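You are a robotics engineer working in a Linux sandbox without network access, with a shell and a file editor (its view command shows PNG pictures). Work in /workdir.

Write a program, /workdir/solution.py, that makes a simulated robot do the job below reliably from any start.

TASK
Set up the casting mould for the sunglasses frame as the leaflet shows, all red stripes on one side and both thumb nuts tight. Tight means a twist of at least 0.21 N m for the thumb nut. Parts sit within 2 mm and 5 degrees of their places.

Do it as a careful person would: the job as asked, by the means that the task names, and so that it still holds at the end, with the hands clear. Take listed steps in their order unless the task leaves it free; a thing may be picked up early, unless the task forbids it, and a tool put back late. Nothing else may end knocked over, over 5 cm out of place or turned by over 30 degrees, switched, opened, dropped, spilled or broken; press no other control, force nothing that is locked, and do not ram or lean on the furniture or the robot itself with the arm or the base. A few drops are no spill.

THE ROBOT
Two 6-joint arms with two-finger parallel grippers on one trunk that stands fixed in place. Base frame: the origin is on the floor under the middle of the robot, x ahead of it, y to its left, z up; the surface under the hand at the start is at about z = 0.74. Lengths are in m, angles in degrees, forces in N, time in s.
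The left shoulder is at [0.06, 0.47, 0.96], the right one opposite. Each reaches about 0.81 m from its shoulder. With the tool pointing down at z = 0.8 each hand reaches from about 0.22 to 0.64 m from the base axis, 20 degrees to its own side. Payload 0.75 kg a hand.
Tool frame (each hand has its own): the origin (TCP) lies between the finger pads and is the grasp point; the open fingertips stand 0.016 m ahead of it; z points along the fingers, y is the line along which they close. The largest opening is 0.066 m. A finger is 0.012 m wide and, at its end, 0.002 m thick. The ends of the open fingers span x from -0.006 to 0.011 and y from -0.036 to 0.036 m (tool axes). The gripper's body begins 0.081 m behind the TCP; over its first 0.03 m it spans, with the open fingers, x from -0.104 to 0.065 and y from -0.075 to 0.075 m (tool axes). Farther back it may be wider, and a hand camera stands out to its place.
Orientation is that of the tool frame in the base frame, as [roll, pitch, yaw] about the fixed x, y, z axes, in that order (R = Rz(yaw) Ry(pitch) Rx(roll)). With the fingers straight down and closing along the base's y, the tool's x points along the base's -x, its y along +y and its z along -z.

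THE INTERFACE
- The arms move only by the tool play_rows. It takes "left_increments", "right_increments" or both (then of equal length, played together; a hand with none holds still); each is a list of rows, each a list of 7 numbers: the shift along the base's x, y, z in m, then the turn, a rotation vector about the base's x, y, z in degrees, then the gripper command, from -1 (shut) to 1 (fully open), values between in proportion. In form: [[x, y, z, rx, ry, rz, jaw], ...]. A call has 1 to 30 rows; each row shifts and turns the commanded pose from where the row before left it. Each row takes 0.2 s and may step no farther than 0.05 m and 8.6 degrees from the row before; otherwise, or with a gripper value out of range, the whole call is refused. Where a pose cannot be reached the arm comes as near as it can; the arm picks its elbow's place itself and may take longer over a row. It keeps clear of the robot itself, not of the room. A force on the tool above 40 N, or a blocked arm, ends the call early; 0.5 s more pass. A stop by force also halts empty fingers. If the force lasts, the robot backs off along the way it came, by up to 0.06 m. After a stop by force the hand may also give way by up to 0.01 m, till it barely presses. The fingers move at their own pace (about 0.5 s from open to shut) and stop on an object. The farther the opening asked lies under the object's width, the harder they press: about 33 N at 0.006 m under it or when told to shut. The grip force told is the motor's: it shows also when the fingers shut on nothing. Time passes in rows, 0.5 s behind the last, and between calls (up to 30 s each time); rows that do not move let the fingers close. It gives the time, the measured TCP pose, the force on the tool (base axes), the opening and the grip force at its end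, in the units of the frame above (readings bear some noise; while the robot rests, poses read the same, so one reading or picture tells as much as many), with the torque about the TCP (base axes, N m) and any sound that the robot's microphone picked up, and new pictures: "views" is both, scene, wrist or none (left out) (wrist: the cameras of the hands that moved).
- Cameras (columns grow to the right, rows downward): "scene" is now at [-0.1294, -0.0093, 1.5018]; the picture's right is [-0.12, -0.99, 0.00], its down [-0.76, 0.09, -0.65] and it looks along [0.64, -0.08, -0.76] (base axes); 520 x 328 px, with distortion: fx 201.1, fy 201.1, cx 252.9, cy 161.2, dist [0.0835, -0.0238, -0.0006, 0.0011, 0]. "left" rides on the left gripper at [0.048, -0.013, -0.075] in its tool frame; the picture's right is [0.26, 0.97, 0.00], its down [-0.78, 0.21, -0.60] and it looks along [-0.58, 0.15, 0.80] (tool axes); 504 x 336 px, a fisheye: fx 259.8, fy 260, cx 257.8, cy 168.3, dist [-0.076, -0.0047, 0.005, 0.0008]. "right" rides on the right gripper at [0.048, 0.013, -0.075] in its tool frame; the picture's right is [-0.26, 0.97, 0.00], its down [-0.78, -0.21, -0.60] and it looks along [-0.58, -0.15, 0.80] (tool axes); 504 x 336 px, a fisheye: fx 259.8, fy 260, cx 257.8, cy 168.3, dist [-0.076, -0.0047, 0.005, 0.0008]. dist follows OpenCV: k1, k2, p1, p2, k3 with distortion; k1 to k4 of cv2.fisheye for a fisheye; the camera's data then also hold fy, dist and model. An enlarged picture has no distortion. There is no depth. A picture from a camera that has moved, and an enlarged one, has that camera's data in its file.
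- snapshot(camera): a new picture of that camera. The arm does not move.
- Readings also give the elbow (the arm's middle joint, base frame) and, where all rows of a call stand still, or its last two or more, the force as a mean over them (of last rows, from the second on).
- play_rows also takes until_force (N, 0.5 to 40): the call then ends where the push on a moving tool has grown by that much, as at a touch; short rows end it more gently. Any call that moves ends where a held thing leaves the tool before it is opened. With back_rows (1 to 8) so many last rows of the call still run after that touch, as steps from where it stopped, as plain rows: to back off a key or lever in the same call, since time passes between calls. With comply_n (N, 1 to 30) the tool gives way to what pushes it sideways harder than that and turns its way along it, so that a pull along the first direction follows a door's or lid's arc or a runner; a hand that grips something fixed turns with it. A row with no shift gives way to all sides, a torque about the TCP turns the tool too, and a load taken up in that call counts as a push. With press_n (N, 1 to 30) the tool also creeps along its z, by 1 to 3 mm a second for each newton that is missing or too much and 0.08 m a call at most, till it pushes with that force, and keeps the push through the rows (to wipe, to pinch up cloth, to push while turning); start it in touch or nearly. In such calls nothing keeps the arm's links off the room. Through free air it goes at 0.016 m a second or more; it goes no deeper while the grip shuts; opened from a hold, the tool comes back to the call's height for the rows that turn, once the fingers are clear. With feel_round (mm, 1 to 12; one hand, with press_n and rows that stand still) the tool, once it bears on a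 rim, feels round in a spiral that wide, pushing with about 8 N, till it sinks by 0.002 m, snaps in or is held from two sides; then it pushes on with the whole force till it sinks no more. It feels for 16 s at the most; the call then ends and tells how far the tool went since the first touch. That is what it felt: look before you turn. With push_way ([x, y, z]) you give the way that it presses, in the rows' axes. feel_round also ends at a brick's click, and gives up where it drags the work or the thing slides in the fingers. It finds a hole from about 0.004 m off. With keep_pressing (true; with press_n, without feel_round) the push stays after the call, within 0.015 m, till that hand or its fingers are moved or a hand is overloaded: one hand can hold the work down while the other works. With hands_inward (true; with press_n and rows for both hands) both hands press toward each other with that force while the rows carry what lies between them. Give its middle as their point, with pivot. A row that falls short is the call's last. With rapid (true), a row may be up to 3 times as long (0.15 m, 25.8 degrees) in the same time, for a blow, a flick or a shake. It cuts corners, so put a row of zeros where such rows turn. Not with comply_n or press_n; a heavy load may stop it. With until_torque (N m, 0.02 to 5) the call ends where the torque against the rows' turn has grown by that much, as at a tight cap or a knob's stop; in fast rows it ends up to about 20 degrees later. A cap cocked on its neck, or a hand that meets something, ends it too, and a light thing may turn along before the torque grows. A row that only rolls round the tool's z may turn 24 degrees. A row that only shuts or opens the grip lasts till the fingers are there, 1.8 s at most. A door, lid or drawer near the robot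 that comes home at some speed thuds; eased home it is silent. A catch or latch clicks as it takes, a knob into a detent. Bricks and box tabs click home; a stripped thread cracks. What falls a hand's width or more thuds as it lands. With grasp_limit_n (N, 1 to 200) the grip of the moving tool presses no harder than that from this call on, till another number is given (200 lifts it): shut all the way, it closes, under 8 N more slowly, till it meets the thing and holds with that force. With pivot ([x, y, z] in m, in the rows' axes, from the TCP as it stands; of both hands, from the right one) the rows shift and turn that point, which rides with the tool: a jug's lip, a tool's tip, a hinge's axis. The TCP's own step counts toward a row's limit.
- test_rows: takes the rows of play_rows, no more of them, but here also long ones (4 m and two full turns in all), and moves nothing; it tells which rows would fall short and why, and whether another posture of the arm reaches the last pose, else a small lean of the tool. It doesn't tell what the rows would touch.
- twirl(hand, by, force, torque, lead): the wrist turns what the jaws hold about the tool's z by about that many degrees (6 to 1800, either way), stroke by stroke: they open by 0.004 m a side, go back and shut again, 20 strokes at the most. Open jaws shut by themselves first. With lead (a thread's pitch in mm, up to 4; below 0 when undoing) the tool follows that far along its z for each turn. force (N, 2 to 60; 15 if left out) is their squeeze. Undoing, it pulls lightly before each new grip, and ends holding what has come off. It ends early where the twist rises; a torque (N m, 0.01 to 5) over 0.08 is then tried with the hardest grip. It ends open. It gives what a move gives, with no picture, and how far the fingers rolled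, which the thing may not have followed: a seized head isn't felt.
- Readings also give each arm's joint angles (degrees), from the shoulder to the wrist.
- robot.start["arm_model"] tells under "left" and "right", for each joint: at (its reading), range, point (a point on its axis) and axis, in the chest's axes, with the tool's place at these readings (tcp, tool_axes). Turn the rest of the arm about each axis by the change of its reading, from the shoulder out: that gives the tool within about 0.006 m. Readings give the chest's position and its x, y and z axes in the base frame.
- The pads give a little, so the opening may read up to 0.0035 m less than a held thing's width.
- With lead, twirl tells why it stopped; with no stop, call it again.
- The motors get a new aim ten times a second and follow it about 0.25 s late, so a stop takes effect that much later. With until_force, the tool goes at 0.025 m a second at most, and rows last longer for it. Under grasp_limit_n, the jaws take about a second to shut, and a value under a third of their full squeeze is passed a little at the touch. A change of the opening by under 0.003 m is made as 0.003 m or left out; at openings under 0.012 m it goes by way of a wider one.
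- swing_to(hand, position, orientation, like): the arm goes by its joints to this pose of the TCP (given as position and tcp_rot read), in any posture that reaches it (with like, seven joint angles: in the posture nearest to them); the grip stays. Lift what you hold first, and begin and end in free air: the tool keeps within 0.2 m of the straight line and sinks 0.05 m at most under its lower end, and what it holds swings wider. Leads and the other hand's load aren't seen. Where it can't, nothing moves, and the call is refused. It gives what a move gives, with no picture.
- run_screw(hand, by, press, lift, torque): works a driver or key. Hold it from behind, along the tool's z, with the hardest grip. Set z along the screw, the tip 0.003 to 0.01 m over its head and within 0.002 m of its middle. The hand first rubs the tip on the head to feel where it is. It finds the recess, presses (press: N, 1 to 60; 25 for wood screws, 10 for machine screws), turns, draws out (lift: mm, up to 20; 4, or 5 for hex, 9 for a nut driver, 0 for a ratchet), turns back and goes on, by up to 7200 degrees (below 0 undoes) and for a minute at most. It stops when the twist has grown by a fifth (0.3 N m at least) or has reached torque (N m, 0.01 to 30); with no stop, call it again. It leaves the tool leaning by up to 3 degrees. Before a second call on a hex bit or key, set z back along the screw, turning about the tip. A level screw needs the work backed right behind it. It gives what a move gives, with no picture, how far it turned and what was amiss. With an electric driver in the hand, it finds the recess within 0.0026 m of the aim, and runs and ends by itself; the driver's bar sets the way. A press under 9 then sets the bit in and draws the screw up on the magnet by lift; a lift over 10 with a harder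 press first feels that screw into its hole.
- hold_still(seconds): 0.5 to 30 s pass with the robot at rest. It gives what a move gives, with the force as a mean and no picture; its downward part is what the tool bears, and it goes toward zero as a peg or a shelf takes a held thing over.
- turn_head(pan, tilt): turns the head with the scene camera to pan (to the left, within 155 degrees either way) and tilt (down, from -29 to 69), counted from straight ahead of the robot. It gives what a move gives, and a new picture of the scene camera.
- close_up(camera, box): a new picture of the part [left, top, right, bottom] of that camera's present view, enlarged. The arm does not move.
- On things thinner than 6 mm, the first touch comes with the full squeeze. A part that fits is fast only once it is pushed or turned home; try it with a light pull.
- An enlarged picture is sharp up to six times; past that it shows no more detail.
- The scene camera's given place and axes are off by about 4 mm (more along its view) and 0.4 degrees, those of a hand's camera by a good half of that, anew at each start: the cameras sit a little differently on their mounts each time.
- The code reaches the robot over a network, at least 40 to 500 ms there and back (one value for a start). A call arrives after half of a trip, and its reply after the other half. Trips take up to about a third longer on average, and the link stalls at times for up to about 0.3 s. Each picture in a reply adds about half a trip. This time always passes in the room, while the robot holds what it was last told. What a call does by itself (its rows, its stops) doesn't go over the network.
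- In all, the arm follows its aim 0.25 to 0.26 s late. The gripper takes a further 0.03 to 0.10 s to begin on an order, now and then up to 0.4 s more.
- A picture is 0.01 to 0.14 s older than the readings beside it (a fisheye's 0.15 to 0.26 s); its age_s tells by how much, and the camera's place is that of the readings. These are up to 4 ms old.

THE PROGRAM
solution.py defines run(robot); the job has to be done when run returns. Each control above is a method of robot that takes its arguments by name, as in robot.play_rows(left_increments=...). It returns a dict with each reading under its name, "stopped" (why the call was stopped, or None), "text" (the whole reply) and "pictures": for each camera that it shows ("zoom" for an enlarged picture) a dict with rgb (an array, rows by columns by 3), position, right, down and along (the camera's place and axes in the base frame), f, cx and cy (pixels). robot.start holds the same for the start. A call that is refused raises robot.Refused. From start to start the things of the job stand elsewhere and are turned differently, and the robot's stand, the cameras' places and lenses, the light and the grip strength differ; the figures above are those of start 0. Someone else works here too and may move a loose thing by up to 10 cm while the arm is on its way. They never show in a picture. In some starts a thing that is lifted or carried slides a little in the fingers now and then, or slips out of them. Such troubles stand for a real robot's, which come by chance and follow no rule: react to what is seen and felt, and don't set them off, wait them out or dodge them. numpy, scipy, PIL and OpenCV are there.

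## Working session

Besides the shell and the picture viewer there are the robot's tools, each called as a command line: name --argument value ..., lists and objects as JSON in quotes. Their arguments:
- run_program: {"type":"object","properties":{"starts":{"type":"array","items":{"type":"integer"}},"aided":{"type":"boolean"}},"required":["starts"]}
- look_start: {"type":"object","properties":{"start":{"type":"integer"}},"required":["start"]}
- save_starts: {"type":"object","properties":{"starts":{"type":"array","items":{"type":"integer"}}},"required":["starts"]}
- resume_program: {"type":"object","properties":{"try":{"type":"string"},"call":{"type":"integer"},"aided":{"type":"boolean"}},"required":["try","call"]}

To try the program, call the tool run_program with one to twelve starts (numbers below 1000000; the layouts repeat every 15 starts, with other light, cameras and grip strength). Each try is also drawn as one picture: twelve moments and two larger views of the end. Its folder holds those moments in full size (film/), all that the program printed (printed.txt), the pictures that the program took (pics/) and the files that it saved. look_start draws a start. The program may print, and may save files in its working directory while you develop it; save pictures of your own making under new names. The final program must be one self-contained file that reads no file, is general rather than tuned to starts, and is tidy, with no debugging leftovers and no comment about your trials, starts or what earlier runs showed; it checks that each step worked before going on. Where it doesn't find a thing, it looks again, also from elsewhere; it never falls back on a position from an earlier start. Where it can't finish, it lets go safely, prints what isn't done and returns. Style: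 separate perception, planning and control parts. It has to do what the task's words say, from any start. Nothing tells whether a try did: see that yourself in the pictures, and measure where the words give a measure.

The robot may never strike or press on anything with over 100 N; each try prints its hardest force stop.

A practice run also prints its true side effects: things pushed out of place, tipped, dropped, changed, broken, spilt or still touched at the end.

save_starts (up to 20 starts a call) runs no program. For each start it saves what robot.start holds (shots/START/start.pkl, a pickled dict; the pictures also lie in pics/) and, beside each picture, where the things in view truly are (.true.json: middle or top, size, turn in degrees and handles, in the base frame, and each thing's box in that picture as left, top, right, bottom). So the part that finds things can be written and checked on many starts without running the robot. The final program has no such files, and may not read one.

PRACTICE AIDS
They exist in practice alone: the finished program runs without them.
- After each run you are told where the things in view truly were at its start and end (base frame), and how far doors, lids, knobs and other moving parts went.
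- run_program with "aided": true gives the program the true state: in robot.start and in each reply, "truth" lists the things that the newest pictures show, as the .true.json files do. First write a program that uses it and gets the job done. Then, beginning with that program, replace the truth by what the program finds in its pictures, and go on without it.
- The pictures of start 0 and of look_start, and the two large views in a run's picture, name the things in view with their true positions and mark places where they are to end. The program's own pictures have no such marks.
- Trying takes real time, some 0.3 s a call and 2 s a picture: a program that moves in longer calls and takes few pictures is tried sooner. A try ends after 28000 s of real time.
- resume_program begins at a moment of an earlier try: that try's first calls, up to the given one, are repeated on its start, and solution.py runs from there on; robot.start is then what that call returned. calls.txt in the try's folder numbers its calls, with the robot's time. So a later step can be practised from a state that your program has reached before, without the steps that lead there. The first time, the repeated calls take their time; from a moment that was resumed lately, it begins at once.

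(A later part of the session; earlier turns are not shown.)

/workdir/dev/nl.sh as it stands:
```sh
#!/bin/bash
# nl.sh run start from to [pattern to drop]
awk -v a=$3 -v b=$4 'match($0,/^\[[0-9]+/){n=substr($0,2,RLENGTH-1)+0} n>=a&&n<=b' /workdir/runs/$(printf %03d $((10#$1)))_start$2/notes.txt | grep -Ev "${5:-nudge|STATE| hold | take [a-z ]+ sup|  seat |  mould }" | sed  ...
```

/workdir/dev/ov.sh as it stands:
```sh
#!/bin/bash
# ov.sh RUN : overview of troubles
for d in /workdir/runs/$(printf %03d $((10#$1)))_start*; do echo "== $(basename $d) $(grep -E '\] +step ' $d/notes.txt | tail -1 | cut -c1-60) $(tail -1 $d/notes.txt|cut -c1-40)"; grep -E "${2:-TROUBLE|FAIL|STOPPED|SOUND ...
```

```bash
cd /workdir && cat src/i_job.py
```

```text
# How a part that does not go on is led round while it is pushed: each round's radius in mm and its force in N.
# Slender parts would tip over in the fingers, and get only the first three rounds.
FEELING = ((0.7, 3), (1.3, 3), (0.7, 7), (2, 3), (2.8, 3), (0.7, 14))
PUSHING = ((0.6, 4), (0.6, 9), (0.6, 16))


class Load:
    """A part in a hand: the grip that took it and its pose in the tool's frame."""

    def __init__(self, hand, thing, grip, held):
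        self.hand, self.thing, self.grip, self.held, self.failures = hand, thing, grip, held, 0

    @property
    def pose(self):
        return self.hand.pose @ self.held

    @property
    def is_held(self):
        return abs(self.hand.width + 1 * MM - self.grip.width) < 3.5 * MM

    def tool_at(self, pose, height=0.0):
        return raised(pose, height) @ inverse(self.held)


class Handling(Workplace):
    """Taking parts, setting them down and putting them into the mould."""

    def __init__(self, robot):
        super().__init__(robot)
        self.last_seen, self.mould_is_lost = {}, False

    def seat(self, step):
        return self.bolster.pose @ frame(None, np.array(step[1:]) * MM)

    def plan(self, thing, seat, without=(), keep_free=()):
        kind, obstacles = thing.kind, self.obstacles(thing, *without)
        models, grips = [self.models[side] for side in SIDES], grips_of(kind)
        if self.load:
            grip = self.load.grip
            grips = [Grip(inverse(self.load.held), grip.point, grip.line, grip.width, slack=3 * MM), *grips]
            start = InHand(SIDES.index(self.load.hand.side), grips)
        else:
            start = Station(models, kind, grips, thing.pose, obstacles)
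        return plan_move(models, thing, grips, start, seat, obstacles,
                         lambda: open_spots(models, self.table, [*self.things(thing), *keep_free], kind.solid.radius))

    def look_at(self, hand, thing, pose):
        """A wide and an enlarged picture, the better one for this part first."""
        pictures = [self.cameras.wide(hand.side), self.cameras.close(hand.side, apply(pose, thing.solid.corners), 14)]
        return pictures if thing.kind.large else pictures[::-1]

    def lose(self, thing, why):
        self.loose.remove(thing)
        self.last_seen[thing.kind] = thing.middle
        raise Trouble("the %s %s" % (thing.kind.name, why))

    def reach(self, hand, goal, point):
        """Lowers the open fingers round something; tells whether they got there."""
        hand.glide(hand.poised(goal, point, 30 * MM * way_in(goal)))
        for height, tolerance in ((19, 1.2), (8, 1.2), (2.5, 1.5), (0, 1.5)):
            hand.settle(shifted(goal, height * MM * way_in(goal)), point, tolerance * MM, free=height > 5)
        self.report("pinch", None, hand.error(goal, point))
        return np.linalg.norm(hand.error(goal, point)[:3]) < 4 * MM

    def pinch(self, thing, move):
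        """Shuts the fingers on a part. Gives the pictures that it was aimed at by."""
        hand, grip = self.hands[move.side], move.grip
        self.park(self.other(hand))
        thing.pose, hand.jaw = move.start, max(grip.opening(8 * MM), 36 * MM)
        above = raised(thing.pose @ grip.pose @ frame(None, (0, 0, -0.022)), 0.018)
        self.travel(hand, raised(above, self.passage(hand).rise(above)), rest=4)
        pictures, stands = self.look_at(hand, thing, thing.pose), abs(thing.pose[2, 2]) > 0.999
        match = fit(pictures, [thing.body], frame(None, thing.middle),
                    FLAT * ([1, 1, 1, 1, 1, 1.5] if stands else [1, 1, 1.5, 6, 6, 2]), self.obstacles(thing))
        if match.support < 0.45:
            self.lose(thing, "is not where it was")
        thing.pose, hand.jaw = match.motion @ thing.pose, grip.opening(3 * MM)
        if not self.reach(hand, thing.pose @ grip.pose, grip.point):
            self.lose(thing, "could not be reached")
        thing.home = thing.pose if thing.home is None else thing.home
        hand.set_jaw(0, rest=4)
        if hand.width > grip.width + 0.3 * MM and not thing.kind.large:
            raise Trouble("the fingers have shut on something beside the %s" % thing.kind.name)
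        self.load = Load(hand, thing, grip, grip.squeezed(inverse(hand.pose) @ thing.pose))
        if not self.load.is_held:
            raise Trouble("the fingers missed the %s" % thing.kind.name)
        return pictures

    def take(self, thing, move):
        self.pinch(thing, move)
        self.load.hand.model.shunned += (self.load.hand.pose,) * (not move.final)
        askew = move.grip.squeezed(inverse(self.load.hand.pose) @ thing.pose, flat=False)
        self.lift()
        self.check_hold(self.look_at(self.load.hand, thing, self.load.pose), askew)

    def lift(self):
        """Raises the load until it is clear of the table, and of the studs if it is on them."""
        load = self.load
        place = apply(inverse(self.bolster.pose), load.pose[:3, 3])
        on_mould = (np.abs(place[:2]) < [0.11, 0.03]).all()
        height = max((STUD_TOP + 12) * MM - place[2], 0) if on_mould else 35 * MM
        load.hand.glide(raised(load.hand.pose, height), 3 * MM, rest=3, free=not on_mould)

    def check_hold(self, pictures, *other_guesses):
        """Sees how the part sits in the fingers, where it may have slid; tells whether that could be made out."""
        load, options = self.load, []
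        if not load.is_held:
            raise Trouble("the %s has slipped out of the fingers" % load.thing.kind.name)
        tool = load.hand.model.true_pose(pictures[0].joints)
        guesses = [(load.held, (1, 0.4, 0.8, 1.5, 3, 1.5), 0.03), (load.held, (3.5, 0.5, 3.5, 2, 8, 2), 0)]
        for held, spread, bonus in guesses + [(held, (2, 0.5, 1.5, 4, 3, 1.5), 0) for held in other_guesses]:
            match = fit(pictures, [(load.thing.solid, tool @ held)], tool @ frame(None, load.grip.point),
                        mm_and_degrees(*spread), self.obstacles(load.thing))
            options.append((match.support + bonus, inverse(tool) @ match.motion @ tool @ held))
        support, held = max(options, key=lambda option: option[0])
        load.held = held if support > 0.5 else load.held
        return support > 0.5

    def let_go(self, pose):
        hand, self.load.thing.pose = self.load.hand, pose
        hand.ease()
        self.load = None
        self.withdraw(hand)

    def withdraw(self, hand):
        hand.set_jaw(max(hand.width + 7 * MM, 12.5 * MM), rest=3)
        hand.glide(shifted(hand.pose, 35 * MM * way_in(hand.pose)), 3 * MM, rest=3)

    def put_down(self, pose):
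        load = self.load
        self.travel(load.hand, load.hand.poised(load.tool_at(pose), load.grip.point, 30 * MM * UP), rest=3)
        seen = self.check_hold(self.look_at(load.hand, load.thing, load.pose))
        for height in (18, 9, 4, 1, -2):
            load.hand.nudge(load.tool_at(pose, height * MM), load.grip.point, free=height > 2)
        self.let_go(shifted(pose, (load.pose[:3, 3] - pose[:3, 3]) * [1, 1, 0]))
        if not seen:
            self.lose(load.thing, "was set down askew")

    def sight_mould(self, pictures, point, *doubtful):
        """Notes where the mould stands. Gives the motion from there to where these pictures show its uppermost plate."""
        parts, anchor = [thing for thing in self.mould if thing not in doubtful], frame(None, point)
        if self.load:
            self.load.thing.pose = self.load.pose
        others, pictures = self.obstacles(*parts), sorted(pictures, key=lambda picture: picture.focal[0])
        bodies = [thing.body for thing in parts]
        whole = fit(pictures, bodies, anchor, FLAT * [1, 1, 2, 1, 1, 0.6], others)
        if whole.support < 0.64:
            wider = fit(pictures, bodies, anchor, FLAT * [4, 4, 2, 1, 1, 2.5], others)
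            whole = max(whole, wider, key=lambda match: match.support)
        if whole.support < 0.5:
            self.mould_is_lost = True
            raise Trouble("the mould is not where it was")
        plate = next((thing for thing in parts[::-1] if thing.kind in (CAVITY, COVER)), self.bolster)
        others += [(thing.solid, whole.motion @ thing.pose) for thing in parts if thing is not plate]
        match = align(pictures, [(plate.solid, whole.motion @ plate.pose)], anchor, FLAT / [3, 3, 1, 2, 2, 5], (4, 2), others)
        back = inverse(self.move_mould(whole.motion, point))
        return whole.motion @ back, match.motion @ whole.motion @ back

    def insert(self, step, turn):
        """Puts the load into its place, turned as planned."""
        load = self.load
        hand, thing, kind = load.hand, load.thing, load.thing.kind
        foot = kind.solid.middle * [1, 1, 0] + UP * kind.height * (turn[2, 2] < 0)
        mouth = shifted(load.tool_at(self.seat(step) @ turn, kind.entry), -0.065 * self.bolster.pose[:3, 1] * kind.large)
        self.travel(hand, hand.poised(mouth, apply(load.held, foot), 26 * MM * UP))
        hand.nudge(raised(mouth, 15 * MM), apply(load.held, foot), rest=4)
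        pictures = self.look_at(hand, thing, load.pose)
        if not self.check_hold(pictures):
            raise Trouble("the %s is not to be made out in the fingers" % kind.name)
        seen = self.sight_mould(pictures, apply(raised(self.seat(step) @ turn, kind.entry), foot))[kind not in (BAR, WASHER, NUT)]
        goal, tip = load.tool_at(seen @ self.seat(step) @ turn), apply(load.held, foot)
        poised = hand.poised(raised(goal, kind.entry / 2), tip, (kind.entry / 2 + 14 * MM) * UP)
        if np.abs(hand.error(poised, tip) / np.repeat([6 * MM, 1 * DEG], 3)).max() > 1:
            hand.glide(poised)
        end = max(THREAD * (kind is NUT), self.headroom(goal))
        level, goal = self.sink(hand, goal, tip, kind.entry, end)
        if level > (kind.slip + 2 * MM if kind.large else max(kind.entry - 2.5 * MM, end + 2.5 * MM)):
            raise Trouble("the %s does not go into its place" % kind.name)
        self.leave(step, turn, raised(goal, end))

    def headroom(self, goal):
        """How far above its goal the hand has to stop, lest the fingertips meet the mould."""
        load = self.load
        return next((height for height in np.arange(0, load.thing.kind.slip, 1 * MM) if clearance(
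            hand_bodies(raised(goal, height), load.hand.width), self.obstacles(load.thing), 1 * MM) > 0), load.thing.kind.slip)

    def sink(self, hand, goal, tip, entry, end):
        """Lowers a part from the mouth of its place, feeling about where it does not go on.

        Gives the height at which it has stopped, and the goal as the place has guided it.
        """
        hand.nudge(raised(goal, entry + 8 * MM), tip)
        hand.settle(raised(goal, entry + 3.5 * MM), tip, 0.4 * MM)
        self.report("near", None, hand.error(raised(goal, entry), tip))
        level, feeling = entry, FEELING if self.load.thing.kind.solid.radius > 0.025 else FEELING[:3]
        while level > end + 1.5 * MM:
            needed = max(level - 2.2 * MM, end + 1.5 * MM)
            hand.nudge(raised(goal, max(level - (4 if level > entry - 3 * MM else 7) * MM, end - 1 * MM)), tip, free=False)
            self.report("sink", None, hand.error(goal, tip))
            for radius, force in feeling if hand.error(goal, tip)[2] > end + 3.5 * MM else PUSHING:
                if hand.error(goal, tip)[2] > needed:
                    hand.bear([shifted(goal, offset) for offset in ring(0, radius * MM, 10) + [0]], tip, force)
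                    self.report("bear", None, radius, force, hand.error(goal, tip))
            level = hand.error(goal, tip)[2]
            if level > needed:
                return level, goal
            goal = shifted(goal, hand.error(goal, tip)[:3] * [0.3, 0.3, 0])
        hand.bear([goal], tip, 4)
        self.report("home", None, hand.error(goal, tip))
        return hand.error(goal, tip)[2], goal

    def leave(self, step, turn, goal):
        """Lets go of a part in its place. It would wedge if the fingers still drew it aside."""
        hand, thing, point = self.load.hand, self.load.thing, self.load.grip.point
        for _ in range(0 if thing.kind.large else 4):
            if np.hypot(*hand.error(goal, point)[:2]) > 0.6 * MM:
                hand.bear([goal], point, 2)
                self.report("centre", None, hand.error(goal, point))
        self.let_go(self.load.pose)
        self.confirm(hand, thing, step, turn)

    def confirm(self, hand, thing, step, turn):
        """Counts a part as being in its place, unless a look shows otherwise."""
        self.loose.remove(thing)
        self.mould.append(thing)
        thing.pose = raised(self.seat(step) @ turn, THREAD * (thing.kind is NUT))
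        thing.step, thing.done = step, thing.kind is not NUT
        self.inspect(hand, [thing])
        for model in self.models.values():
            model.shunned = ()

    def turn_at(self, step, thing):
        """Of the turns that leave a part alike, the one that it would have in its place."""
        return max(thing.kind.alike, key=lambda turn: np.sum((self.seat(step) @ turn * thing.pose)[:3, :3]))

    def set_upright(self, thing, move, step):
        """Rights a part that leans in its place. If it is wedged there, pulling it out would lift the plate."""
        seen = self.sight_mould(self.pinch(thing, move), thing.middle)[1]
        turn = self.turn_at(step, thing)
        goal = self.load.tool_at(seen @ self.seat(step) @ turn)
        beyond = shifted(goal, -1.2 * MM * unit(self.load.hand.error(goal, move.grip.point)[:3] * [1, 1, 0]))
        self.load.hand.bear([goal, beyond, beyond, beyond, goal], move.grip.point, 1)
        self.leave(step, turn, goal)

    def study(self, hand, thing):
        """Pictures of a part in the mould, with their camera's pose in the mould's own frame."""
        pictures = self.look_at(hand, thing, thing.pose)
        seen = self.sight_mould(pictures, thing.middle, thing)[1]
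        back = inverse(seen @ self.bolster.pose)
        return [Picture(picture.data, back @ picture.pose, carried(back, picture.blockers)) for picture in pictures]

    def measure(self, pictures, thing):
        """A part's pose in the mould, what share of its tolerance it is off its place, and the match that tells so.

        The bar and the washers have more leeway, since the nuts will press them flat.
        """
        back = inverse(self.bolster.pose)
        foot = frame(None, apply(back, thing.middle) - UP * thing.kind.height / 2)
        match = fit(pictures, carried(back, [thing.body]), foot, mm_and_degrees(0.5, 0.5, 2, 3, 3, 1.5),
                    carried(back, self.obstacles(thing)))
        pose = self.bolster.pose @ match.motion @ back @ thing.pose
        off, lean = apply(pose, thing.solid.corners) - apply(thing.pose, thing.solid.corners), np.hypot(*match.motion[:2, 2])
        self.report("seat", thing, "side %.1f high %.1f..%.1f lean %.1f" % (np.linalg.norm(off[:, :2], axis=1).max() / MM, off[:, 2].min() / MM, off[:, 2].max() / MM, lean / DEG), match, len(pictures))
        share = max(np.linalg.norm(off[:, :2], axis=1).max() / (2 * MM), off[:, 2].max() / (2 * MM), lean / (3 * DEG))
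        return pose, share / (2 if thing.kind in (BAR, WASHER) else 1), match

    def inspect(self, hand, things):
        """Looks at parts in the mould, in doubt from several sides. One that is not in its place counts as loose again."""
        if Passage(hand.model, OPEN, [], self.obstacles()).room(hand.q, 3 * MM) >= 3 * MM:
            hand.set_jaw(OPEN, rest=3)
        views, findings = {thing: [] for thing in things}, {}
        for _ in itertools.chain([None], self.look_round(hand, [np.mean([thing.middle for thing in things], axis=0)] * 3, 0.15)):
            for thing in list(views):
                views[thing][:0] = self.study(hand, thing)
                findings[thing] = _, off, match = self.measure(views[thing], thing)
                if off < 0.75 and match.support > 0.6 and match.count > 25:
                    del views[thing], findings[thing]
            if not views:
                return
        for thing, (pose, off, match) in findings.items():
            if match.support < 0.45 or off > 1 + 0.2 * thing.faults:
                self.mould.remove(thing)
                self.loose.append(thing)
                thing.pose, thing.step, thing.done, thing.faults = pose, None, False, thing.faults + 1
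                if match.support < 0.45:
                    self.lose(thing, "is not to be seen in its place")
                raise Trouble("the %s does not sit right" % thing.kind.name)
```

```bash
cd /workdir && dev/ov.sh 034 2>&1 | head -80; cat dev/st.py; cat dev/ed.py
```

```text
== 034_start105 [1423|2985|5411|223]   step  18 riser [1467|3080|5521|236] end RSS 555
324 TROUBLE the fingers missed the yellow lens core
412 TROUBLE the hinge insert does not go into its place
426 TROUBLE the hinge insert does not go into its place
695 TROUBLE the clamp bar does not go into its place
981 STOPPED play_rows stopped in row 6 (left hand): the torque grew by the amount asked; the commanded pose is now the measured one
1096 STOPPED play_rows stopped in row 4 (left hand): the torque grew by the amount asked; the commanded pose is now the measured one
1295 STOPPED play_rows stopped in row 11 (right hand): the torque grew by the amount asked; the commanded pose is now the measured one
1467 DONE
== 034_start107 [1419|3410|5463|230]   step  18 riser [1466|3528|5624|246] end RSS 559
180 TROUBLE the core pin could not be reached
331 TROUBLE the blue lens core does not go into its place
955 STOPPED play_rows stopped in row 10 (left hand): the torque grew by the amount asked; the commanded pose is now the measured one
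1030 TROUBLE the thumb nut is not where it was
1206 STOPPED play_rows stopped in row 9 (right hand): the torque grew by the amount asked; the commanded pose is now the measured one
1466 DONE
== 034_start109 [1325|3286|5160|250]   step  18 riser [1382|3435|5343|273] end RSS 558
196 TROUBLE the core pin does not go into its place
286 STOPPED play_rows stopped in row 12 (right hand): the held thing left the tool; the commanded pose is now the measured one
286 SOUND ['heard: thud']
286 TROUBLE the right arm was stopped: stopped in row 12 (right hand): the held thing left the tool; the commanded pose is now the measured one
456 TROUBLE the hinge insert does not sit right
649 STOPPED play_rows stopped in row 6 (left hand): the held thing left the tool; the commanded pose is now the measured one
649 TROUBLE the left arm was stopped: stopped in row 6 (left hand): the held thing left the tool; the commanded pose is now the measured one
989 STOPPED play_rows stopped in row 9 (left hand): the torque grew by the amount asked; the commanded pose is now the measured one
1195 STOPPED play_rows stopped in row 9 (right hand): the torque grew by the amount asked; the commanded pose is now the measured one
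1382 DONE
== 034_start110 [2377|4898|6171|380]   step  18 riser [2420|4989|6269|394] end RSS 561
374 TROUBLE the hinge insert does not go into its place
659 TROUBLE the cover plate does not sit right
699 TROUBLE the guide pin is not to be seen in its place
833 TROUBLE no guide pin is to be seen
865 aside cover plate left cost 0.77 w60 final True lean 15>15 q [-20. 42. 83. -18. 51. -93.] end [514. 248. 761.]
881 aside cover plate left cost 0.65 w60 final True lean 16>16 q [-20. 42. 83. -19. 51. -92.] end [514. 248. 761.]
897 TROUBLE the guide pin is not where it was
1010 TROUBLE the cover plate does not sit right
1047 TROUBLE the nose core is not to be seen in its place
1179 TROUBLE no nose core is to be seen
1318 TROUBLE no nose core is to be seen
1452 TROUBLE no nose core is to be seen
1586 TROUBLE no nose core is to be seen
1633 aside cover plate left cost 0.69 w60 final True lean 14>15 q [-20. 42. 83. -18. 51. -93.] end [514. 248. 761.]
1647 aside cover plate left cost 0.64 w60 final True lean 15>15 q [-20. 42. 83. -18. 50. -93.] end [514. 248. 761.]
1670 TROUBLE the fingers missed the nose core
1677 TROUBLE no hand can turn the thumb nut
2035 STOPPED play_rows stopped in row 8 (left hand): the torque grew by the amount asked; the commanded pose is now the measured one
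2233 STOPPED play_rows stopped in row 9 (right hand): the torque grew by the amount asked; the commanded pose is now the measured one
2420 DONE
== 034_start112 [1343|2810|4756|225]   step  18 riser [1396|2923|4940|239] end RSS 560
199 TROUBLE the core pin does not go into its place
273 TROUBLE the cavity plate does not go into its place
791 TROUBLE the washer does not go into its place
986 STOPPED play_rows stopped in row 7 (left hand): the torque grew by the amount asked; the commanded pose is now the measured one
1192 STOPPED play_rows stopped in row 10 (right hand): the torque grew by the amount asked; the commanded pose is now the measured one
1396 DONE
== 034_start114 [1533|3042|5422|218]   step  18 riser [1585|3150|5548|238] end RSS 557
537 TROUBLE the guide pin does not go into its place
696 STOPPED play_rows stopped in row 16 (left hand): the held thing left the tool; the commanded pose is now the measured one
696 TROUBLE the left arm was stopped: stopped in row 16 (left hand): the held thing left the tool; the commanded pose is now the measured one
944 STOPPED play_rows stopped in row 5 (left hand): the torque grew by the amount asked; the commanded pose is now the measured one
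982 STOPPED play_rows stopped in row 6 (left hand): the torque grew by the amount asked; the commanded pose is now the measured one
1184 STOPPED play_rows stopped in row 7 (left hand): the torque grew by the amount asked; the commanded pose is now the measured one
1389 STOPPED play_rows stopped in row 7 (right hand): the torque grew by the amount asked; the commanded pose is now the measured one
1585 DONE
import sys,glob,numpy as np,types,cv2
sys.path.insert(0,'/workdir/dev')
np.set_printoptions(precision=2,suppress=True,linewidth=200)
G={'__name__':'lib'};exec(compile(open('/workdir/dev/lib.py').read(),'/workdir/dev/lib.py','exec'),G)
import harness
class R:
    class Refused(Exception): pass
def state(run,start,n=None):
    fs=sorted(glob.glob(f'/workdir/runs/{run:03d}_start{start}/state_*.pk'))
    f=fs[-1] if n is None else [x for x in fs if int(x[-7:-3])<=n][-1]
    return harness.loader(G,R(),f)
globals().update({k:v for k,v in G.items() if not k.startswith('__')})
class Done(BaseException): pass
def replay(run,start,n,until):
    """Job from the state at call n whose robot gives the logged replies up to call `until`"""
    from ed import calls
    L=calls(run,start)
    class Rp(R):
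        k=n
        def __getattr__(s,name):
            def f(**kw):
                s.k+=1
                if s.k>until: raise Done()
                c=L[s.k];assert c['name']==name,(s.k,name,c['name']);r=dict(c['r'])
                if r.get('pictures'): r['pictures']={k:{**p,'rgb':cv2.imdecode(p['rgb'],1)} for k,p in r['pictures'].items()}
                return r
            return f
    return harness.loader(G,Rp(),f'/workdir/runs/{run:03d}_start{start}/state_{n:04d}.pk')
def sub(f,a,b):
    f='/workdir/src/'+f;s=open(f).read(); assert s.count(a)==1,(f,a,s.count(a)); open(f,'w').write(s.replace(a,b))
def cut(f,a,b,new=''):
    f='/workdir/src/'+f;s=open(f).read(); assert s.count(a)==1,(f,a,s.count(a)); i=s.index(a); j=s.index(b,i) if b else len(s); open(f,'w').write(s[:i]+new+s[j:])
def calls(run,start):
    import pickle
    f=open('/workdir/runs/%03d_start%d/log.pk'%(run,start),'rb');L=[]
    try:
        while 1:L.append(pickle.load(f))
    except EOFError:return L
```

```bash
cd /workdir && cat src/h_place.py
```

```text
# ======================================================================================
# The job
# ======================================================================================

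FLAT = mm_and_degrees(2, 2, 0.5, 0.3, 0.3, 1.5)
SMALL_KINDS = [BLUE_CORE, YELLOW_CORE, FUNNEL, NOSE_CORE, NUT, INSERT, WASHER, RISER, CORE_PIN, GUIDE_PIN]


def ring(centre, radius, count):
    return [centre + rot_z(2 * np.pi * k / count) @ [0, radius, 0] for k in range(count)]


class Workplace:
    """The robot, what is known of the room, and the looks and free moves that find it out."""

    def __init__(self, robot):
        self.robot = robot
        self.models = {side: ArmModel(side, robot.start) for side in SIDES}
        self.hands = {side: Hand(robot, self.models[side]) for side in SIDES}
        self.calibration = Calibration(self.models)
        self.cameras = Cameras(robot, self.hands, self.calibration)
        self.chance = np.random.default_rng(1)
        self.table = self.bolster = self.load = None
        self.boards, self.uprights, self.loose, self.mould, self.tints = [], [], [], [], {}

    def report(self, *what):
        pass

    def things(self, *without):
        return [thing for thing in [DECK, *self.boards, *self.uprights, *self.loose, *self.mould] if thing not in without]

    def obstacles(self, *without):
        return [thing.body for thing in self.things(*without)]

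    def other(self, hand):
        return self.hands[SIDES[hand.side == SIDES[0]]]

    def other_arm(self, hand):
        other = self.other(hand)
        return arm_bodies(other.model, other.q, other.width)

    def passage(self, hand):
        load = [self.load] if self.load and self.load.hand is hand else []
        return Passage(hand.model, max(hand.jaw, hand.width), [(each.thing.solid, each.held) for each in load],
                       self.obstacles(*(each.thing for each in load)) + self.other_arm(hand))

    def travel(self, hand, pose, rest=0):
        passage = self.passage(hand)
        up, down = passage.rise(hand.pose), passage.rise(pose)
        if up:
            hand.glide(raised(hand.pose, up))
        hand.sweep(*passage.route(hand.q, hand.model.joints_for(raised(pose, down))), rest=0 if down else rest)
        if down:
            hand.glide(pose, rest=rest)

    def park(self, hand):
        pose = frame(tool_axes(0, 0, 0), (0.25, 0.42 if hand.side == "left" else -0.46, 1.05))
        if np.abs(hand.error(pose, PINCH)).max() > 0.05:
            self.travel(hand, pose)

    def find_furniture(self):
        """Finds the bolster, the boards, the plates, the wall and the leaflet with the head's camera."""
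        for tilt in (44, 36, 52):
            self.robot.turn_head(pan=0, tilt=tilt)
            self.table = TableMap(self.cameras.wide("scene"))
            bolsters = self.table.rectangles("grey", 14 * MM, (0.248, 0.09))
            boards = self.table.rectangles("wood", 12 * MM, (0.25, 0.25), 2)
            if bolsters and len(boards) == 2:
                break
        else:
            raise Trouble("the bolster plate and the two boards are not to be seen")
        self.bolster = Thing(bolster_shape(), bolsters[0], colours=["pale"])
        self.mould, self.loose, self.calibration.sightings = [self.bolster], [], []
        self.boards = [Thing(board_shape(), pose) for pose in sorted(boards, key=lambda pose: pose[1, 3])]
        self.uprights = self.table.uprights(self.bolster.pose, self.boards + self.mould)
        for kind in (CAVITY, COVER, BAR):
            for pose in self.table.rectangles(kind.colour, BLOCKS + kind.height, np.ptp(kind.solid.corners, axis=0)[:2]):
                self.loose.append(Thing(kind.solid, raised(pose, BLOCKS), kind))
        pictures = []
        for thing in self.loose + self.mould + self.boards:
            pictures.append(self.cameras.close("scene", apply(thing.pose, thing.solid.corners)))
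            lay_flat(pictures[-1:], thing, self.obstacles(thing), self.table.tint)
        return pictures[-3:]

    def look_round(self, hand, targets, distance=0.19):
        """Shows each target to the hand's camera from a side of its own."""
        for target in targets:
            obstacles = self.obstacles() + self.other_arm(hand)
            pose = viewpoint(hand.model, target, distance + self.chance.uniform(0, 0.05), obstacles, self.chance)
            if pose is not None:
                self.travel(hand, pose, rest=4)
                yield target

    def survey(self):
        """Finds the furniture, the errors of arms and cameras, and the parts."""
        for side in SIDES[::-1]:
            self.park(self.hands[side])
        wide = self.find_furniture()
        fixed, close = self.mould + self.boards, []
        for picture in wide:
            self.calibration.sight(picture, fixed, self.loose, 0.2 * DEG)
        middle, right, left = (thing.pose[:3, 3] + 15 * MM * UP for thing in fixed)
        tours = {"left": [left + (0, -0.08, 0), left, left + (0.03, -0.06, 0), left + (-0.04, -0.1, 0)]
                 + [middle + (0, y, 0) for y in (0.1, 0.06, 0.02, 0.08)],
                 "right": [middle + (0, y, 0) for y in (-0.12, -0.04, 0.02, -0.08)]
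                 + ring(right, 0.15, 11) + ring(right, 0.05, 2)}
        for side, tour in tours.items():
            hand, mounts = self.hands[side], []
            for target in self.look_round(hand, tour):
                wide.append(self.cameras.wide(side))
                mounts.append(self.calibration.find_mount(wide[-1], hand.width))
                hand.model.seen_mount = frame(hand.model.given_mount[:3, :3], np.median(mounts, axis=0))
                self.calibration.sight(wide[-1], fixed, self.loose, (2.5 if len(mounts) < 4 else 1) * DEG)
                self.calibration.solve()
                if side == "right":
                    close.append(self.cameras.close(side, target, border=140))
            self.tints[side] = table_tint([picture for picture in wide if picture.camera == side], self.table)
            self.park(hand)
        self.calibration.sightings = []
        for picture in wide:
            self.calibration.sight(picture, fixed, self.loose, 0.2 * DEG)
        self.calibration.solve()
        for plate in self.loose:
            views = [picture for picture in wide if picture.camera == "left"][:4]
            match = fit(views, [plate.body], plate.pose, FLAT * [5, 5, 1, 1, 1, 1], self.obstacles(plate))
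            plate.pose = match.motion @ plate.pose
        close = [self.cameras.picture(picture.camera, picture.data, OPEN) for picture in close]
        pegs = [(peg_shape(), self.boards[0].pose @ frame(rot_z(k * np.pi / 2))) for k in range(4)]
        self.boards.append(Thing(*max(pegs, key=lambda body: align(close, [body], body[1], FLAT / 3, (4, 2)).support)))
        self.pick_out(SMALL_KINDS, close + self.overviews(right), right)

    def overviews(self, centre):
        """Enlarged pictures of the table round a place, from the head."""
        self.tints["scene"] = self.table.tint
        return [self.cameras.close("scene", centre + [[0, 0, 0], [x, y, 0], [x, 0, 0], [0, y, 0]], 2)
                for x in (-0.2, 0.2) for y in (-0.2, 0.2)]

    def missing(self, kind):
        return sum(step[0] is kind for step in LEAFLET) - sum(thing.kind is kind for thing in self.loose + self.mould)

    def pick_out(self, kinds, pictures, centre):
        for kind in kinds:
            if self.missing(kind):
                volume = Volume(pictures, self.tints, centre[:2] - 0.2, centre[:2] + 0.2, kind.colour, self.things())
                self.loose += pick_out(kind, self.missing(kind), volume, pictures, self.things(), self.chance)

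    def search(self, kind, last_seen):
        """Looks for a small part, first where it was last seen, if anywhere, and then all over the table."""
        x, y = self.bolster.pose[:2, 3]
        for place in [last_seen, *((x + dx, y + dy) for dy in (0, -0.28, -0.45, 0.28) for dx in (-0.12, 0.08))]:
            if place is not None and self.missing(kind):
                centre = np.r_[place[:2], TABLE + 15 * MM]
                hand = self.hands["left" if centre[1] > 0.03 else "right"]
                self.park(self.other(hand))
                hand.jaw = OPEN
                pictures = [self.cameras.close(hand.side, target, border=140)
                            for target in self.look_round(hand, [centre] + ring(centre, 0.07, 6))]
                self.pick_out([kind] + [other for other in SMALL_KINDS if other is not kind], pictures, centre)

    def search_plate(self, kind):
        """Looks for a plate from the head, and then from several sides with the nearer hand."""
        for hand in self.hands.values():
            self.park(hand)
        table = TableMap(self.cameras.wide("scene"))
        for pose in table.rectangles(kind.colour, BOARD + kind.height, np.ptp(kind.solid.corners, axis=0)[:2], 3):
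            plate = Thing(kind.solid, raised(pose, BOARD), kind)
            if self.missing(kind) and np.linalg.norm((plate.middle - self.bolster.middle)[:2]) > 0.06:
                pictures = [self.cameras.close("scene", apply(plate.pose, kind.solid.corners), 12)]
                lay_flat(pictures, plate, self.obstacles(), table.tint)
                hand = self.hands["left" if plate.middle[1] > -0.04 else "right"]
                pictures += [self.cameras.wide(hand.side) for _ in self.look_round(hand, ring(plate.middle, 0.04, 3))]
                match = fit(pictures[::-1], [plate.body], plate.pose, np.repeat([7 * MM, 3 * DEG], 3), self.obstacles())
                plate.pose = match.motion @ plate.pose
                self.loose += [plate] * bool(match.support > 0.55)

    def search_mould(self):
        """Finds the mould again from the head, after it has been pushed or moved."""
        for hand in self.hands.values():
            self.park(hand)
        table, options = TableMap(self.cameras.wide("scene")), []
        for pose in [self.bolster.pose] + table.rectangles("grey", 14 * MM, (0.248, 0.09), 2):
            pose = pose @ frame(rot_z(np.pi * (pose[:3, 0] @ self.bolster.pose[:3, 0] < 0)))
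            motion = pose @ inverse(self.bolster.pose)
            picture = self.cameras.close("scene", apply(pose, self.bolster.solid.corners), 12)
            match = fit([picture], [(thing.solid, motion @ thing.pose) for thing in self.mould], pose,
                        mm_and_degrees(10, 10, 0.3, 0.05, 0.05, 4), self.obstacles(*self.mould))
            options.append((match.support, match.motion @ motion))
        self.move_mould(max(options, key=lambda option: option[0])[1], self.bolster.middle)

    def move_mould(self, motion, point):
        """Notes that the mould has slid on the table as this motion carries the point; gives that slide."""
        slide = flat_frame(*apply(motion, point)[:2], point[2], yaw_of(motion)) @ frame(None, -point)
        for thing in self.mould:
            thing.pose = slide @ thing.pose
        return slide
```

```bash
cd /workdir && dev/nl.sh 034 110 630 920 2>&1 | cut -c1-220 | head -120
```

```text
635 near [-0.53 0.14 3.71] [-0.29 -0.3 -0.01]
636 sink [-0.65 0.24 36.77] [-0.41 0.09 -0.03]
637 sink [0.61 -0.6 30.61] [-0.39 -0.2 0.27]
638 sink [-0.28 -0.61 24.11] [-0.11 -0.28 -0.21]
639 sink [0.29 -0.77 18.61] [-0.2 -0.19 0.17]
640 sink [0.06 -0.47 12.42] [-0.01 -0.09 0.14]
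641 sink [0.13 -0.72 11.62] [-0.21 -0.09 0.14]
642 bear 0.7 3 [-0.29 0.09 6.53] [0.1 -0. 0.31]
643 sink [-0.45 -0.22 0.87] [-0.03 0.21 0.04]
644 home [0.56 -0.62 -0.16] [-0.02 0.1 0.28]
650 fit sight_mould mm [0.34 -0.68 -1.05] deg [0.09 -0.25 0.4] sup 0.82 n 1621
650 fit measure mm [1.48 0.42 1.26] deg [-0.45 -0.09 -0.] sup 0.76 n 3158
653 fit sight_mould mm [0.01 -0.62 -2.02] deg [-0.06 -0.7 -0.22] sup 0.65 n 2683
653 fit measure mm [1.46 0.72 2.11] deg [-0.5 -0.44 0.18] sup 0.67 n 6999
656 fit sight_mould mm [-0.08 -0.31 -0.53] deg [0. -0.1 0.11] sup 0.71 n 3296
656 fit measure mm [1.21 0.77 1.51] deg [-0.47 -0.08 0.09] sup 0.64 n 10989
659 fit sight_mould mm [0.46 0.34 -1.86] deg [0.29 -0.4 0.1] sup 0.72 n 2458
659 fit measure mm [1.03 0.67 1.6] deg [-0.5 -0.17 0.07] sup 0.64 n 14864
659 TROUBLE the cover plate does not sit right
659 step 10 cover plate
666 fit sight_mould mm [-0.22 -1.16 -0.94] deg [-0.02 -0.35 -0.05] sup 0.74 n 1651
666 fit measure mm [0. 0. 0.] deg [0. 0. 0.] sup 0.00 n 0
668 fit sight_mould mm [-0.13 -0.58 -0.98] deg [0.07 -0.59 -0.01] sup 0.78 n 1461
668 fit measure mm [0. 0. 0.] deg [0. 0. 0.] sup 0.00 n 0
670 fit sight_mould mm [-0.12 -0.13 -0.96] deg [0.19 -0.62 0.04] sup 0.79 n 1446
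670 fit measure mm [0. 0. 0.] deg [0. 0. 0.] sup 0.00 n 0
672 fit sight_mould mm [0.14 -0.07 -1.15] deg [0.18 -0.49 0.01] sup 0.78 n 1658
672 fit measure mm [0. 0. 0.] deg [0. 0. 0.] sup 0.00 n 0
675 fit sight_mould mm [-0.23 1.39 -0.72] deg [-0.21 -0.32 -0.15] sup 0.76 n 1469
675 fit measure mm [0. 0. 0.] deg [0. 0. 0.] sup 0.00 n 0
677 fit sight_mould mm [-0.21 -0.41 -1.04] deg [-0.02 -0.69 -0.] sup 0.80 n 1309
677 fit measure mm [0. 0. 0.] deg [0. 0. 0.] sup 0.00 n 0
679 fit sight_mould mm [0.18 -0.04 -1.21] deg [-0. -0.6 0.01] sup 0.82 n 1265
679 fit measure mm [0. 0. 0.] deg [0. 0. 0.] sup 0.00 n 0
681 fit sight_mould mm [-0.17 0.02 -1.25] deg [-0.09 -0.7 -0.03] sup 0.80 n 1383
681 fit measure mm [0. 0. 0.] deg [0. 0. 0.] sup 0.00 n 0
684 fit sight_mould mm [0.8 -1.03 -1.59] deg [-0.14 -0.39 0.35] sup 0.78 n 866
684 fit measure mm [0. 0. 0.] deg [0. 0. 0.] sup 0.00 n 0
686 fit sight_mould mm [0.17 0.47 -1.47] deg [0.05 -0.38 -0.23] sup 0.80 n 807
686 fit measure mm [0. 0. 0.] deg [0. 0. 0.] sup 0.00 n 0
688 fit sight_mould mm [-0.02 0.19 -1.26] deg [0.05 -0.34 0.04] sup 0.81 n 708
688 fit measure mm [0. 0. 0.] deg [0. 0. 0.] sup 0.00 n 0
690 fit sight_mould mm [0.09 -0.17 -0.56] deg [0.28 -0.5 0.06] sup 0.79 n 980
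690 fit measure mm [0. 0. 0.] deg [0. 0. 0.] sup 0.00 n 0
693 fit sight_mould mm [-0.32 0.85 -0.32] deg [-0.32 -0.79 -0.07] sup 0.62 n 1243
693 fit sight_mould mm [0.17 0.52 -1.26] deg [-0.29 0.14 -0.01] sup 0.62 n 1245
693 fit measure mm [0. 0. 0.] deg [0. 0. 0.] sup 0.00 n 0
695 fit sight_mould mm [0.28 -0.34 0.69] deg [0.4 -0.02 0.03] sup 0.59 n 1113
695 fit sight_mould mm [0.28 -0.34 0.69] deg [0.4 -0.02 0.03] sup 0.59 n 1113
695 fit measure mm [0. 0. 0.] deg [0. 0. 0.] sup 0.00 n 0
697 fit sight_mould mm [-0.08 0.3 -0.61] deg [-0.25 -0.37 0.14] sup 0.62 n 968
697 fit sight_mould mm [-0.08 0.29 -0.64] deg [-0.26 -0.37 0.13] sup 0.62 n 969
697 fit measure mm [0. 0. 0.] deg [0. 0. 0.] sup 0.00 n 0
699 fit sight_mould mm [0.87 -0.44 -1.3] deg [0.03 -0.12 -0.24] sup 0.62 n 1340
699 fit sight_mould mm [0.38 -0.31 0.44] deg [0.45 0.75 0.01] sup 0.60 n 1173
699 fit measure mm [0. 0. 0.] deg [0. 0. 0.] sup 0.00 n 0
699 TROUBLE the guide pin is not to be seen in its place
699 step 9 guide pin
833 TROUBLE no guide pin is to be seen
833 step 9 guide pin
865 aside cover plate left cost 0.77 w60 final True lean 15>15 q [-20. 42. 83. -18. 51. -93.] end [514. 248. 761.]
869 fit pinch mm [-0.49 0.27 -1.56] deg [0.08 -0.21 -0.04] sup 0.76 n 3159
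877 pinch [-0.45 -0.76 -0.06] [-0.42 -0. -0.34]
881 fit check_hold mm [-0.63 -0.01 0.13] deg [0.13 -0.22 -0.27] sup 0.72 n 2880
881 fit check_hold mm [-0.64 -0.02 0.11] deg [0.12 -0.2 -0.29] sup 0.72 n 2881
881 fit check_hold mm [-0.63 -0.01 0.12] deg [0.08 -0.21 -0.04] sup 0.72 n 2881
881 aside cover plate left cost 0.65 w60 final True lean 16>16 q [-20. 42. 83. -19. 51. -92.] end [514. 248. 761.]
885 fit check_hold mm [-0.09 -0.05 -0.] deg [0.31 0.07 0.05] sup 0.71 n 2879
885 fit check_hold mm [-0.09 -0.05 -0.01] deg [0.29 0.08 0.05] sup 0.71 n 2879
893 step 9 guide pin
893 plan guide pin right cost 1.39 w6 final True lean 14>35 q [56. 57. 58. -20. 93. -46.] end [381. -118. 758.]
897 fit pinch mm [-0.21 0.02 0.07] deg [-1.31 4.22 4.34] sup 0.43 n 129
897 TROUBLE the guide pin is not where it was
897 step 9 guide pin
913 plan guide pin right cost 0.60 w6 final True lean 0>0 q [46. 37. 88. 4. 56. -137.] end [381. -118. 758.]
916 fit pinch mm [-0.61 -0.57 0.03] deg [0.03 -0.04 -0.09] sup 0.66 n 116
```

```bash
cd /workdir && dev/nl.sh 034 109 630 760 2>&1 | cut -c1-220 | head -60; echo; dev/nl.sh 034 110 1000 1060 2>&1 | cut -c1-220 | head -40
```

```text
631 fit sight_mould mm [0.8 -0.7 0.94] deg [0.36 -0.26 0.01] sup 0.61 n 1954
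631 fit sight_mould mm [0.72 -0.95 0.46] deg [0.14 -0.63 0.06] sup 0.60 n 1928
631 fit measure mm [-0.04 -0.6 -0.47] deg [-0.85 1.72 0.07] sup 0.70 n 361
633 fit sight_mould mm [0.41 -0.03 0.41] deg [0.19 -0.1 0.32] sup 0.61 n 2188
633 fit sight_mould mm [0.41 -0.06 0.38] deg [0.2 -0.11 0.33] sup 0.61 n 2189
633 fit measure mm [0.38 -0.14 -0.49] deg [0.08 -0.2 -0.13] sup 0.66 n 1161
633 plan cover plate left cost 0.76 w60 final True lean 20>20 q [-52. 55. 57. -14. 55. -132.] end [400. -46. 768.]
637 fit pinch mm [-4.73 -5.05 0.66] deg [-0.39 0.6 0.03] sup 0.76 n 3345
644 pinch [-0.89 0.31 -1.47] [0.31 0.47 -0.21]
648 fit check_hold mm [0.15 -0.17 -0.48] deg [0.47 -0.06 -0.] sup 0.73 n 3080
648 fit check_hold mm [0.16 -0.18 -0.49] deg [0.45 -0.06 0.] sup 0.73 n 3081
648 fit check_hold mm [0.16 -0.17 -0.49] deg [0.01 -0.06 0.06] sup 0.73 n 3080
648 carry 10 cover plate
648 replan cover plate left cost 0.72 w60 final True lean 20>20 q [-52. 56. 56. -14. 56. -133.] end [401. -46. 768.]
649 STOPPED play_rows stopped in row 6 (left hand): the held thing left the tool; the commanded pose is now the measured one
649 TROUBLE the left arm was stopped: stopped in row 6 (left hand): the held thing left the tool; the commanded pose is now the measured one
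649 carry 10 cover plate
656 fit sight_mould mm [-0.89 -0.43 0.45] deg [-0.18 0.2 -0.11] sup 0.71 n 2670
656 fit measure mm [0.11 -0.19 -1.07] deg [-0.52 0.55 -0.25] sup 0.68 n 100
658 fit sight_mould mm [-0.14 -0.32 -0.55] deg [-0.17 -0.32 -0.11] sup 0.70 n 2548
658 fit measure mm [-0.23 -0.03 0.52] deg [-1.4 -0.89 -0.29] sup 0.75 n 268
660 fit sight_mould mm [0.38 0.32 0.93] deg [0.11 -0.13 -0.01] sup 0.74 n 2460
660 fit measure mm [0.03 -0.13 1.28] deg [2.1 -0.07 0.39] sup 0.80 n 186
662 fit sight_mould mm [0.06 0.08 0.6] deg [-0.2 0.02 -0.13] sup 0.72 n 2643
662 fit measure mm [0.04 -0.14 -0.15] deg [-0.25 -0. 0.] sup 0.72 n 774
667 fit sight_mould mm [-1.07 1. -0.06] deg [0. 0.42 0.3] sup 0.61 n 2434
667 fit sight_mould mm [-1.07 1. -0.06] deg [0. 0.42 0.3] sup 0.61 n 2434
667 fit measure mm [-0.36 -0.33 0.28] deg [0.1 -0.13 -0.15] sup 0.69 n 105
669 fit sight_mould mm [-0.32 0.87 -0.53] deg [-0.32 -0.21 0.3] sup 0.60 n 2285
669 fit sight_mould mm [-0.3 0.46 -0.69] deg [-0.23 -0.3 0.22] sup 0.60 n 2297
669 fit measure mm [-0.02 -1.23 2.21] deg [-0.01 2.06 -0.08] sup 0.72 n 193
671 fit sight_mould mm [-0.57 0.03 1.01] deg [-1.05 0.23 -0.37] sup 0.65 n 2291
671 fit measure mm [-0.02 -0.18 0.35] deg [0.49 1.05 0.13] sup 0.75 n 581
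674 fit sight_mould mm [0.2 0.03 0.3] deg [-0.49 -0.65 -0.16] sup 0.67 n 2214
674 fit measure mm [0.45 -0.04 -3.05] deg [-0.23 -4.68 0.17] sup 0.39 n 336
677 fit sight_mould mm [0.78 -0.46 -0.12] deg [-0.5 -0.07 -0.01] sup 0.68 n 3935
677 fit measure mm [0.06 -0.01 1.32] deg [2.67 0.84 -0.33] sup 0.48 n 544
680 fit sight_mould mm [-0.64 0.44 0.17] deg [-0.65 -0.29 -0.09] sup 0.68 n 2376
680 fit measure mm [-0.12 -0.18 -0.96] deg [-0.12 1.31 -0.2] sup 0.49 n 689
689 fit search_plate mm [1.53 -7.88 9.23] deg [-2.49 -3.78 -3.12] sup 0.77 n 6267
689 plan cover plate left cost 0.95 w60 final True lean 24>20 q [-52. 55. 57. -14. 55. -133.] end [401. -46. 768.]
693 fit pinch mm [-0. -0.41 0.48] deg [-0.31 0.67 -0.11] sup 0.76 n 3397
700 pinch [-1.08 0.86 -1.] [0.35 0.42 -0.04]
704 fit check_hold mm [0.23 -0.22 -0.18] deg [0.56 0.16 0.19] sup 0.72 n 3069
704 fit check_hold mm [0.23 -0.23 -0.21] deg [0.56 0.17 0.18] sup 0.72 n 3078
704 fit check_hold mm [0.24 -0.23 -0.21] deg [0.5 0.17 0.05] sup 0.72 n 3077
704 carry 10 cover plate
704 replan cover plate left cost 0.67 w60 final True lean 20>20 q [-52. 55. 57. -14. 56. -132.] end [399. -45. 768.]
708 fit check_hold mm [-0.37 0.16 0.25] deg [-0.31 0.02 -0.18] sup 0.72 n 3076
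708 fit check_hold mm [-0.37 0.17 0.26] deg [-0.32 0.01 -0.18] sup 0.72 n 3073
708 fit sight_mould mm [-0. -0.29 0.98] deg [-0.26 0.3 0.19] sup 0.71 n 1673
711 near [0.23 -0.31 3.8] [-0.97 -0.71 -0.31]
712 sink [0.53 0.09 38.7] [-0.56 -0.72 0.19]
713 sink [-0.17 0. 31.55] [-0.35 -0.54 -0.06]
714 sink [-0.35 0.06 24.59] [-0.04 -0.37 -0.12]
715 sink [-0.08 -0.07 18.3] [-0.03 0. -0.14]
716 sink [-0.11 0.08 12.47] [0.08 -0.01 -0.12]
717 sink [-0.08 0.05 5.48] [0.09 0.27 -0.1]
718 sink [-0.11 -0.06 0.77] [0.1 0.26 -0.09]
719 home [-0.11 -0.1 0.53] [0.3 0.26 -0.1]

1000 fit sight_mould mm [0.05 -0.78 -0.85] deg [0.05 -0.19 0.12] sup 0.82 n 1580
1000 fit measure mm [0.73 -0.34 1.27] deg [-0.46 -0.08 0.13] sup 0.76 n 3179
1004 fit sight_mould mm [0.69 -1.14 -1.29] deg [-0.11 -0.36 -0.13] sup 0.73 n 2723
1004 fit measure mm [0.47 -0.24 1.65] deg [-1.26 0.33 0.03] sup 0.67 n 7620
1007 fit sight_mould mm [-0.32 -0.11 -0.13] deg [-0.1 1.1 0.3] sup 0.70 n 3316
1007 fit measure mm [0.35 -0.09 1.59] deg [1.16 0.29 0.05] sup 0.66 n 11475
1010 fit sight_mould mm [0.22 0.25 -1.54] deg [-0.27 -0.32 -0.36] sup 0.74 n 3207
1010 fit measure mm [0.2 -0.18 1.35] deg [1.03 0.78 -0.18] sup 0.63 n 15560
1010 TROUBLE the cover plate does not sit right
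1010 step 10 cover plate
1017 fit sight_mould mm [-0.09 -0.72 -0.32] deg [-0.28 -0.61 -0.05] sup 0.78 n 1121
1017 fit measure mm [-0.05 -0.04 0.77] deg [1.11 -0.27 0.] sup 0.59 n 60
1019 fit sight_mould mm [-0.03 -0.16 -0.9] deg [0.11 -0.14 0.26] sup 0.78 n 1017
1019 fit measure mm [0. 0. 0.] deg [0. 0. 0.] sup 0.00 n 0
1021 fit sight_mould mm [-0.26 0.09 -1.09] deg [-0.07 -0.57 -0.1] sup 0.80 n 1028
1021 fit measure mm [0. 0. 0.] deg [0. 0. 0.] sup 0.00 n 0
1023 fit sight_mould mm [0.06 -0.03 -0.91] deg [0.05 -0.33 0.01] sup 0.75 n 1117
1023 fit measure mm [0. 0. 0.] deg [0. 0. 0.] sup 0.00 n 0
1027 fit sight_mould mm [0.55 -0.53 -1.09] deg [-0.15 -0.29 0.18] sup 0.73 n 1340
1027 fit measure mm [-0.13 -0.02 0.37] deg [1.46 -0.24 0.] sup 0.60 n 120
1029 fit sight_mould mm [0.42 0.14 -1.47] deg [-0.2 -0.2 -0.46] sup 0.76 n 1157
1029 fit measure mm [0. 0. 0.] deg [0. 0. 0.] sup 0.00 n 0
1031 fit sight_mould mm [-0.17 1.27 0.16] deg [-0.52 -0.72 0.4] sup 0.76 n 1184
1031 fit measure mm [0. 0. 0.] deg [0. 0. 0.] sup 0.00 n 0
1033 fit sight_mould mm [0.46 -0.74 -0.3] deg [-0.08 -0.21 -0.11] sup 0.73 n 1300
1033 fit measure mm [0. 0. 0.] deg [0. 0. 0.] sup 0.00 n 0
1036 fit sight_mould mm [-1.01 -0.1 -0.57] deg [0.06 -0.2 0.07] sup 0.77 n 1246
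1036 fit measure mm [0. 0. 0.] deg [0. 0. 0.] sup 0.00 n 0
1038 fit sight_mould mm [0.07 0.16 -1.92] deg [0.06 -0.12 -0.2] sup 0.79 n 1080
1038 fit measure mm [0. 0. 0.] deg [0. 0. 0.] sup 0.00 n 0
1040 fit sight_mould mm [-0.16 -0.25 -0.89] deg [-0.07 -0.18 0.06] sup 0.78 n 1329
1040 fit measure mm [0. 0. 0.] deg [0. 0. 0.] sup 0.00 n 0
1043 fit sight_mould mm [0.37 -0.07 -1.3] deg [0.11 -0.52 0.12] sup 0.80 n 977
1043 fit measure mm [0. 0. 0.] deg [0. 0. 0.] sup 0.00 n 0
1045 fit sight_mould mm [-0.2 0.22 -0.57] deg [0.06 -0.82 0.2] sup 0.78 n 981
1045 fit measure mm [0. 0. 0.] deg [0. 0. 0.] sup 0.00 n 0
1047 fit sight_mould mm [0.58 -0.14 -0.95] deg [-0.17 -0.53 -0.29] sup 0.79 n 851
1047 fit measure mm [0. 0. 0.] deg [0. 0. 0.] sup 0.00 n 0
1047 TROUBLE the nose core is not to be seen in its place
1047 step 7 nose core
```

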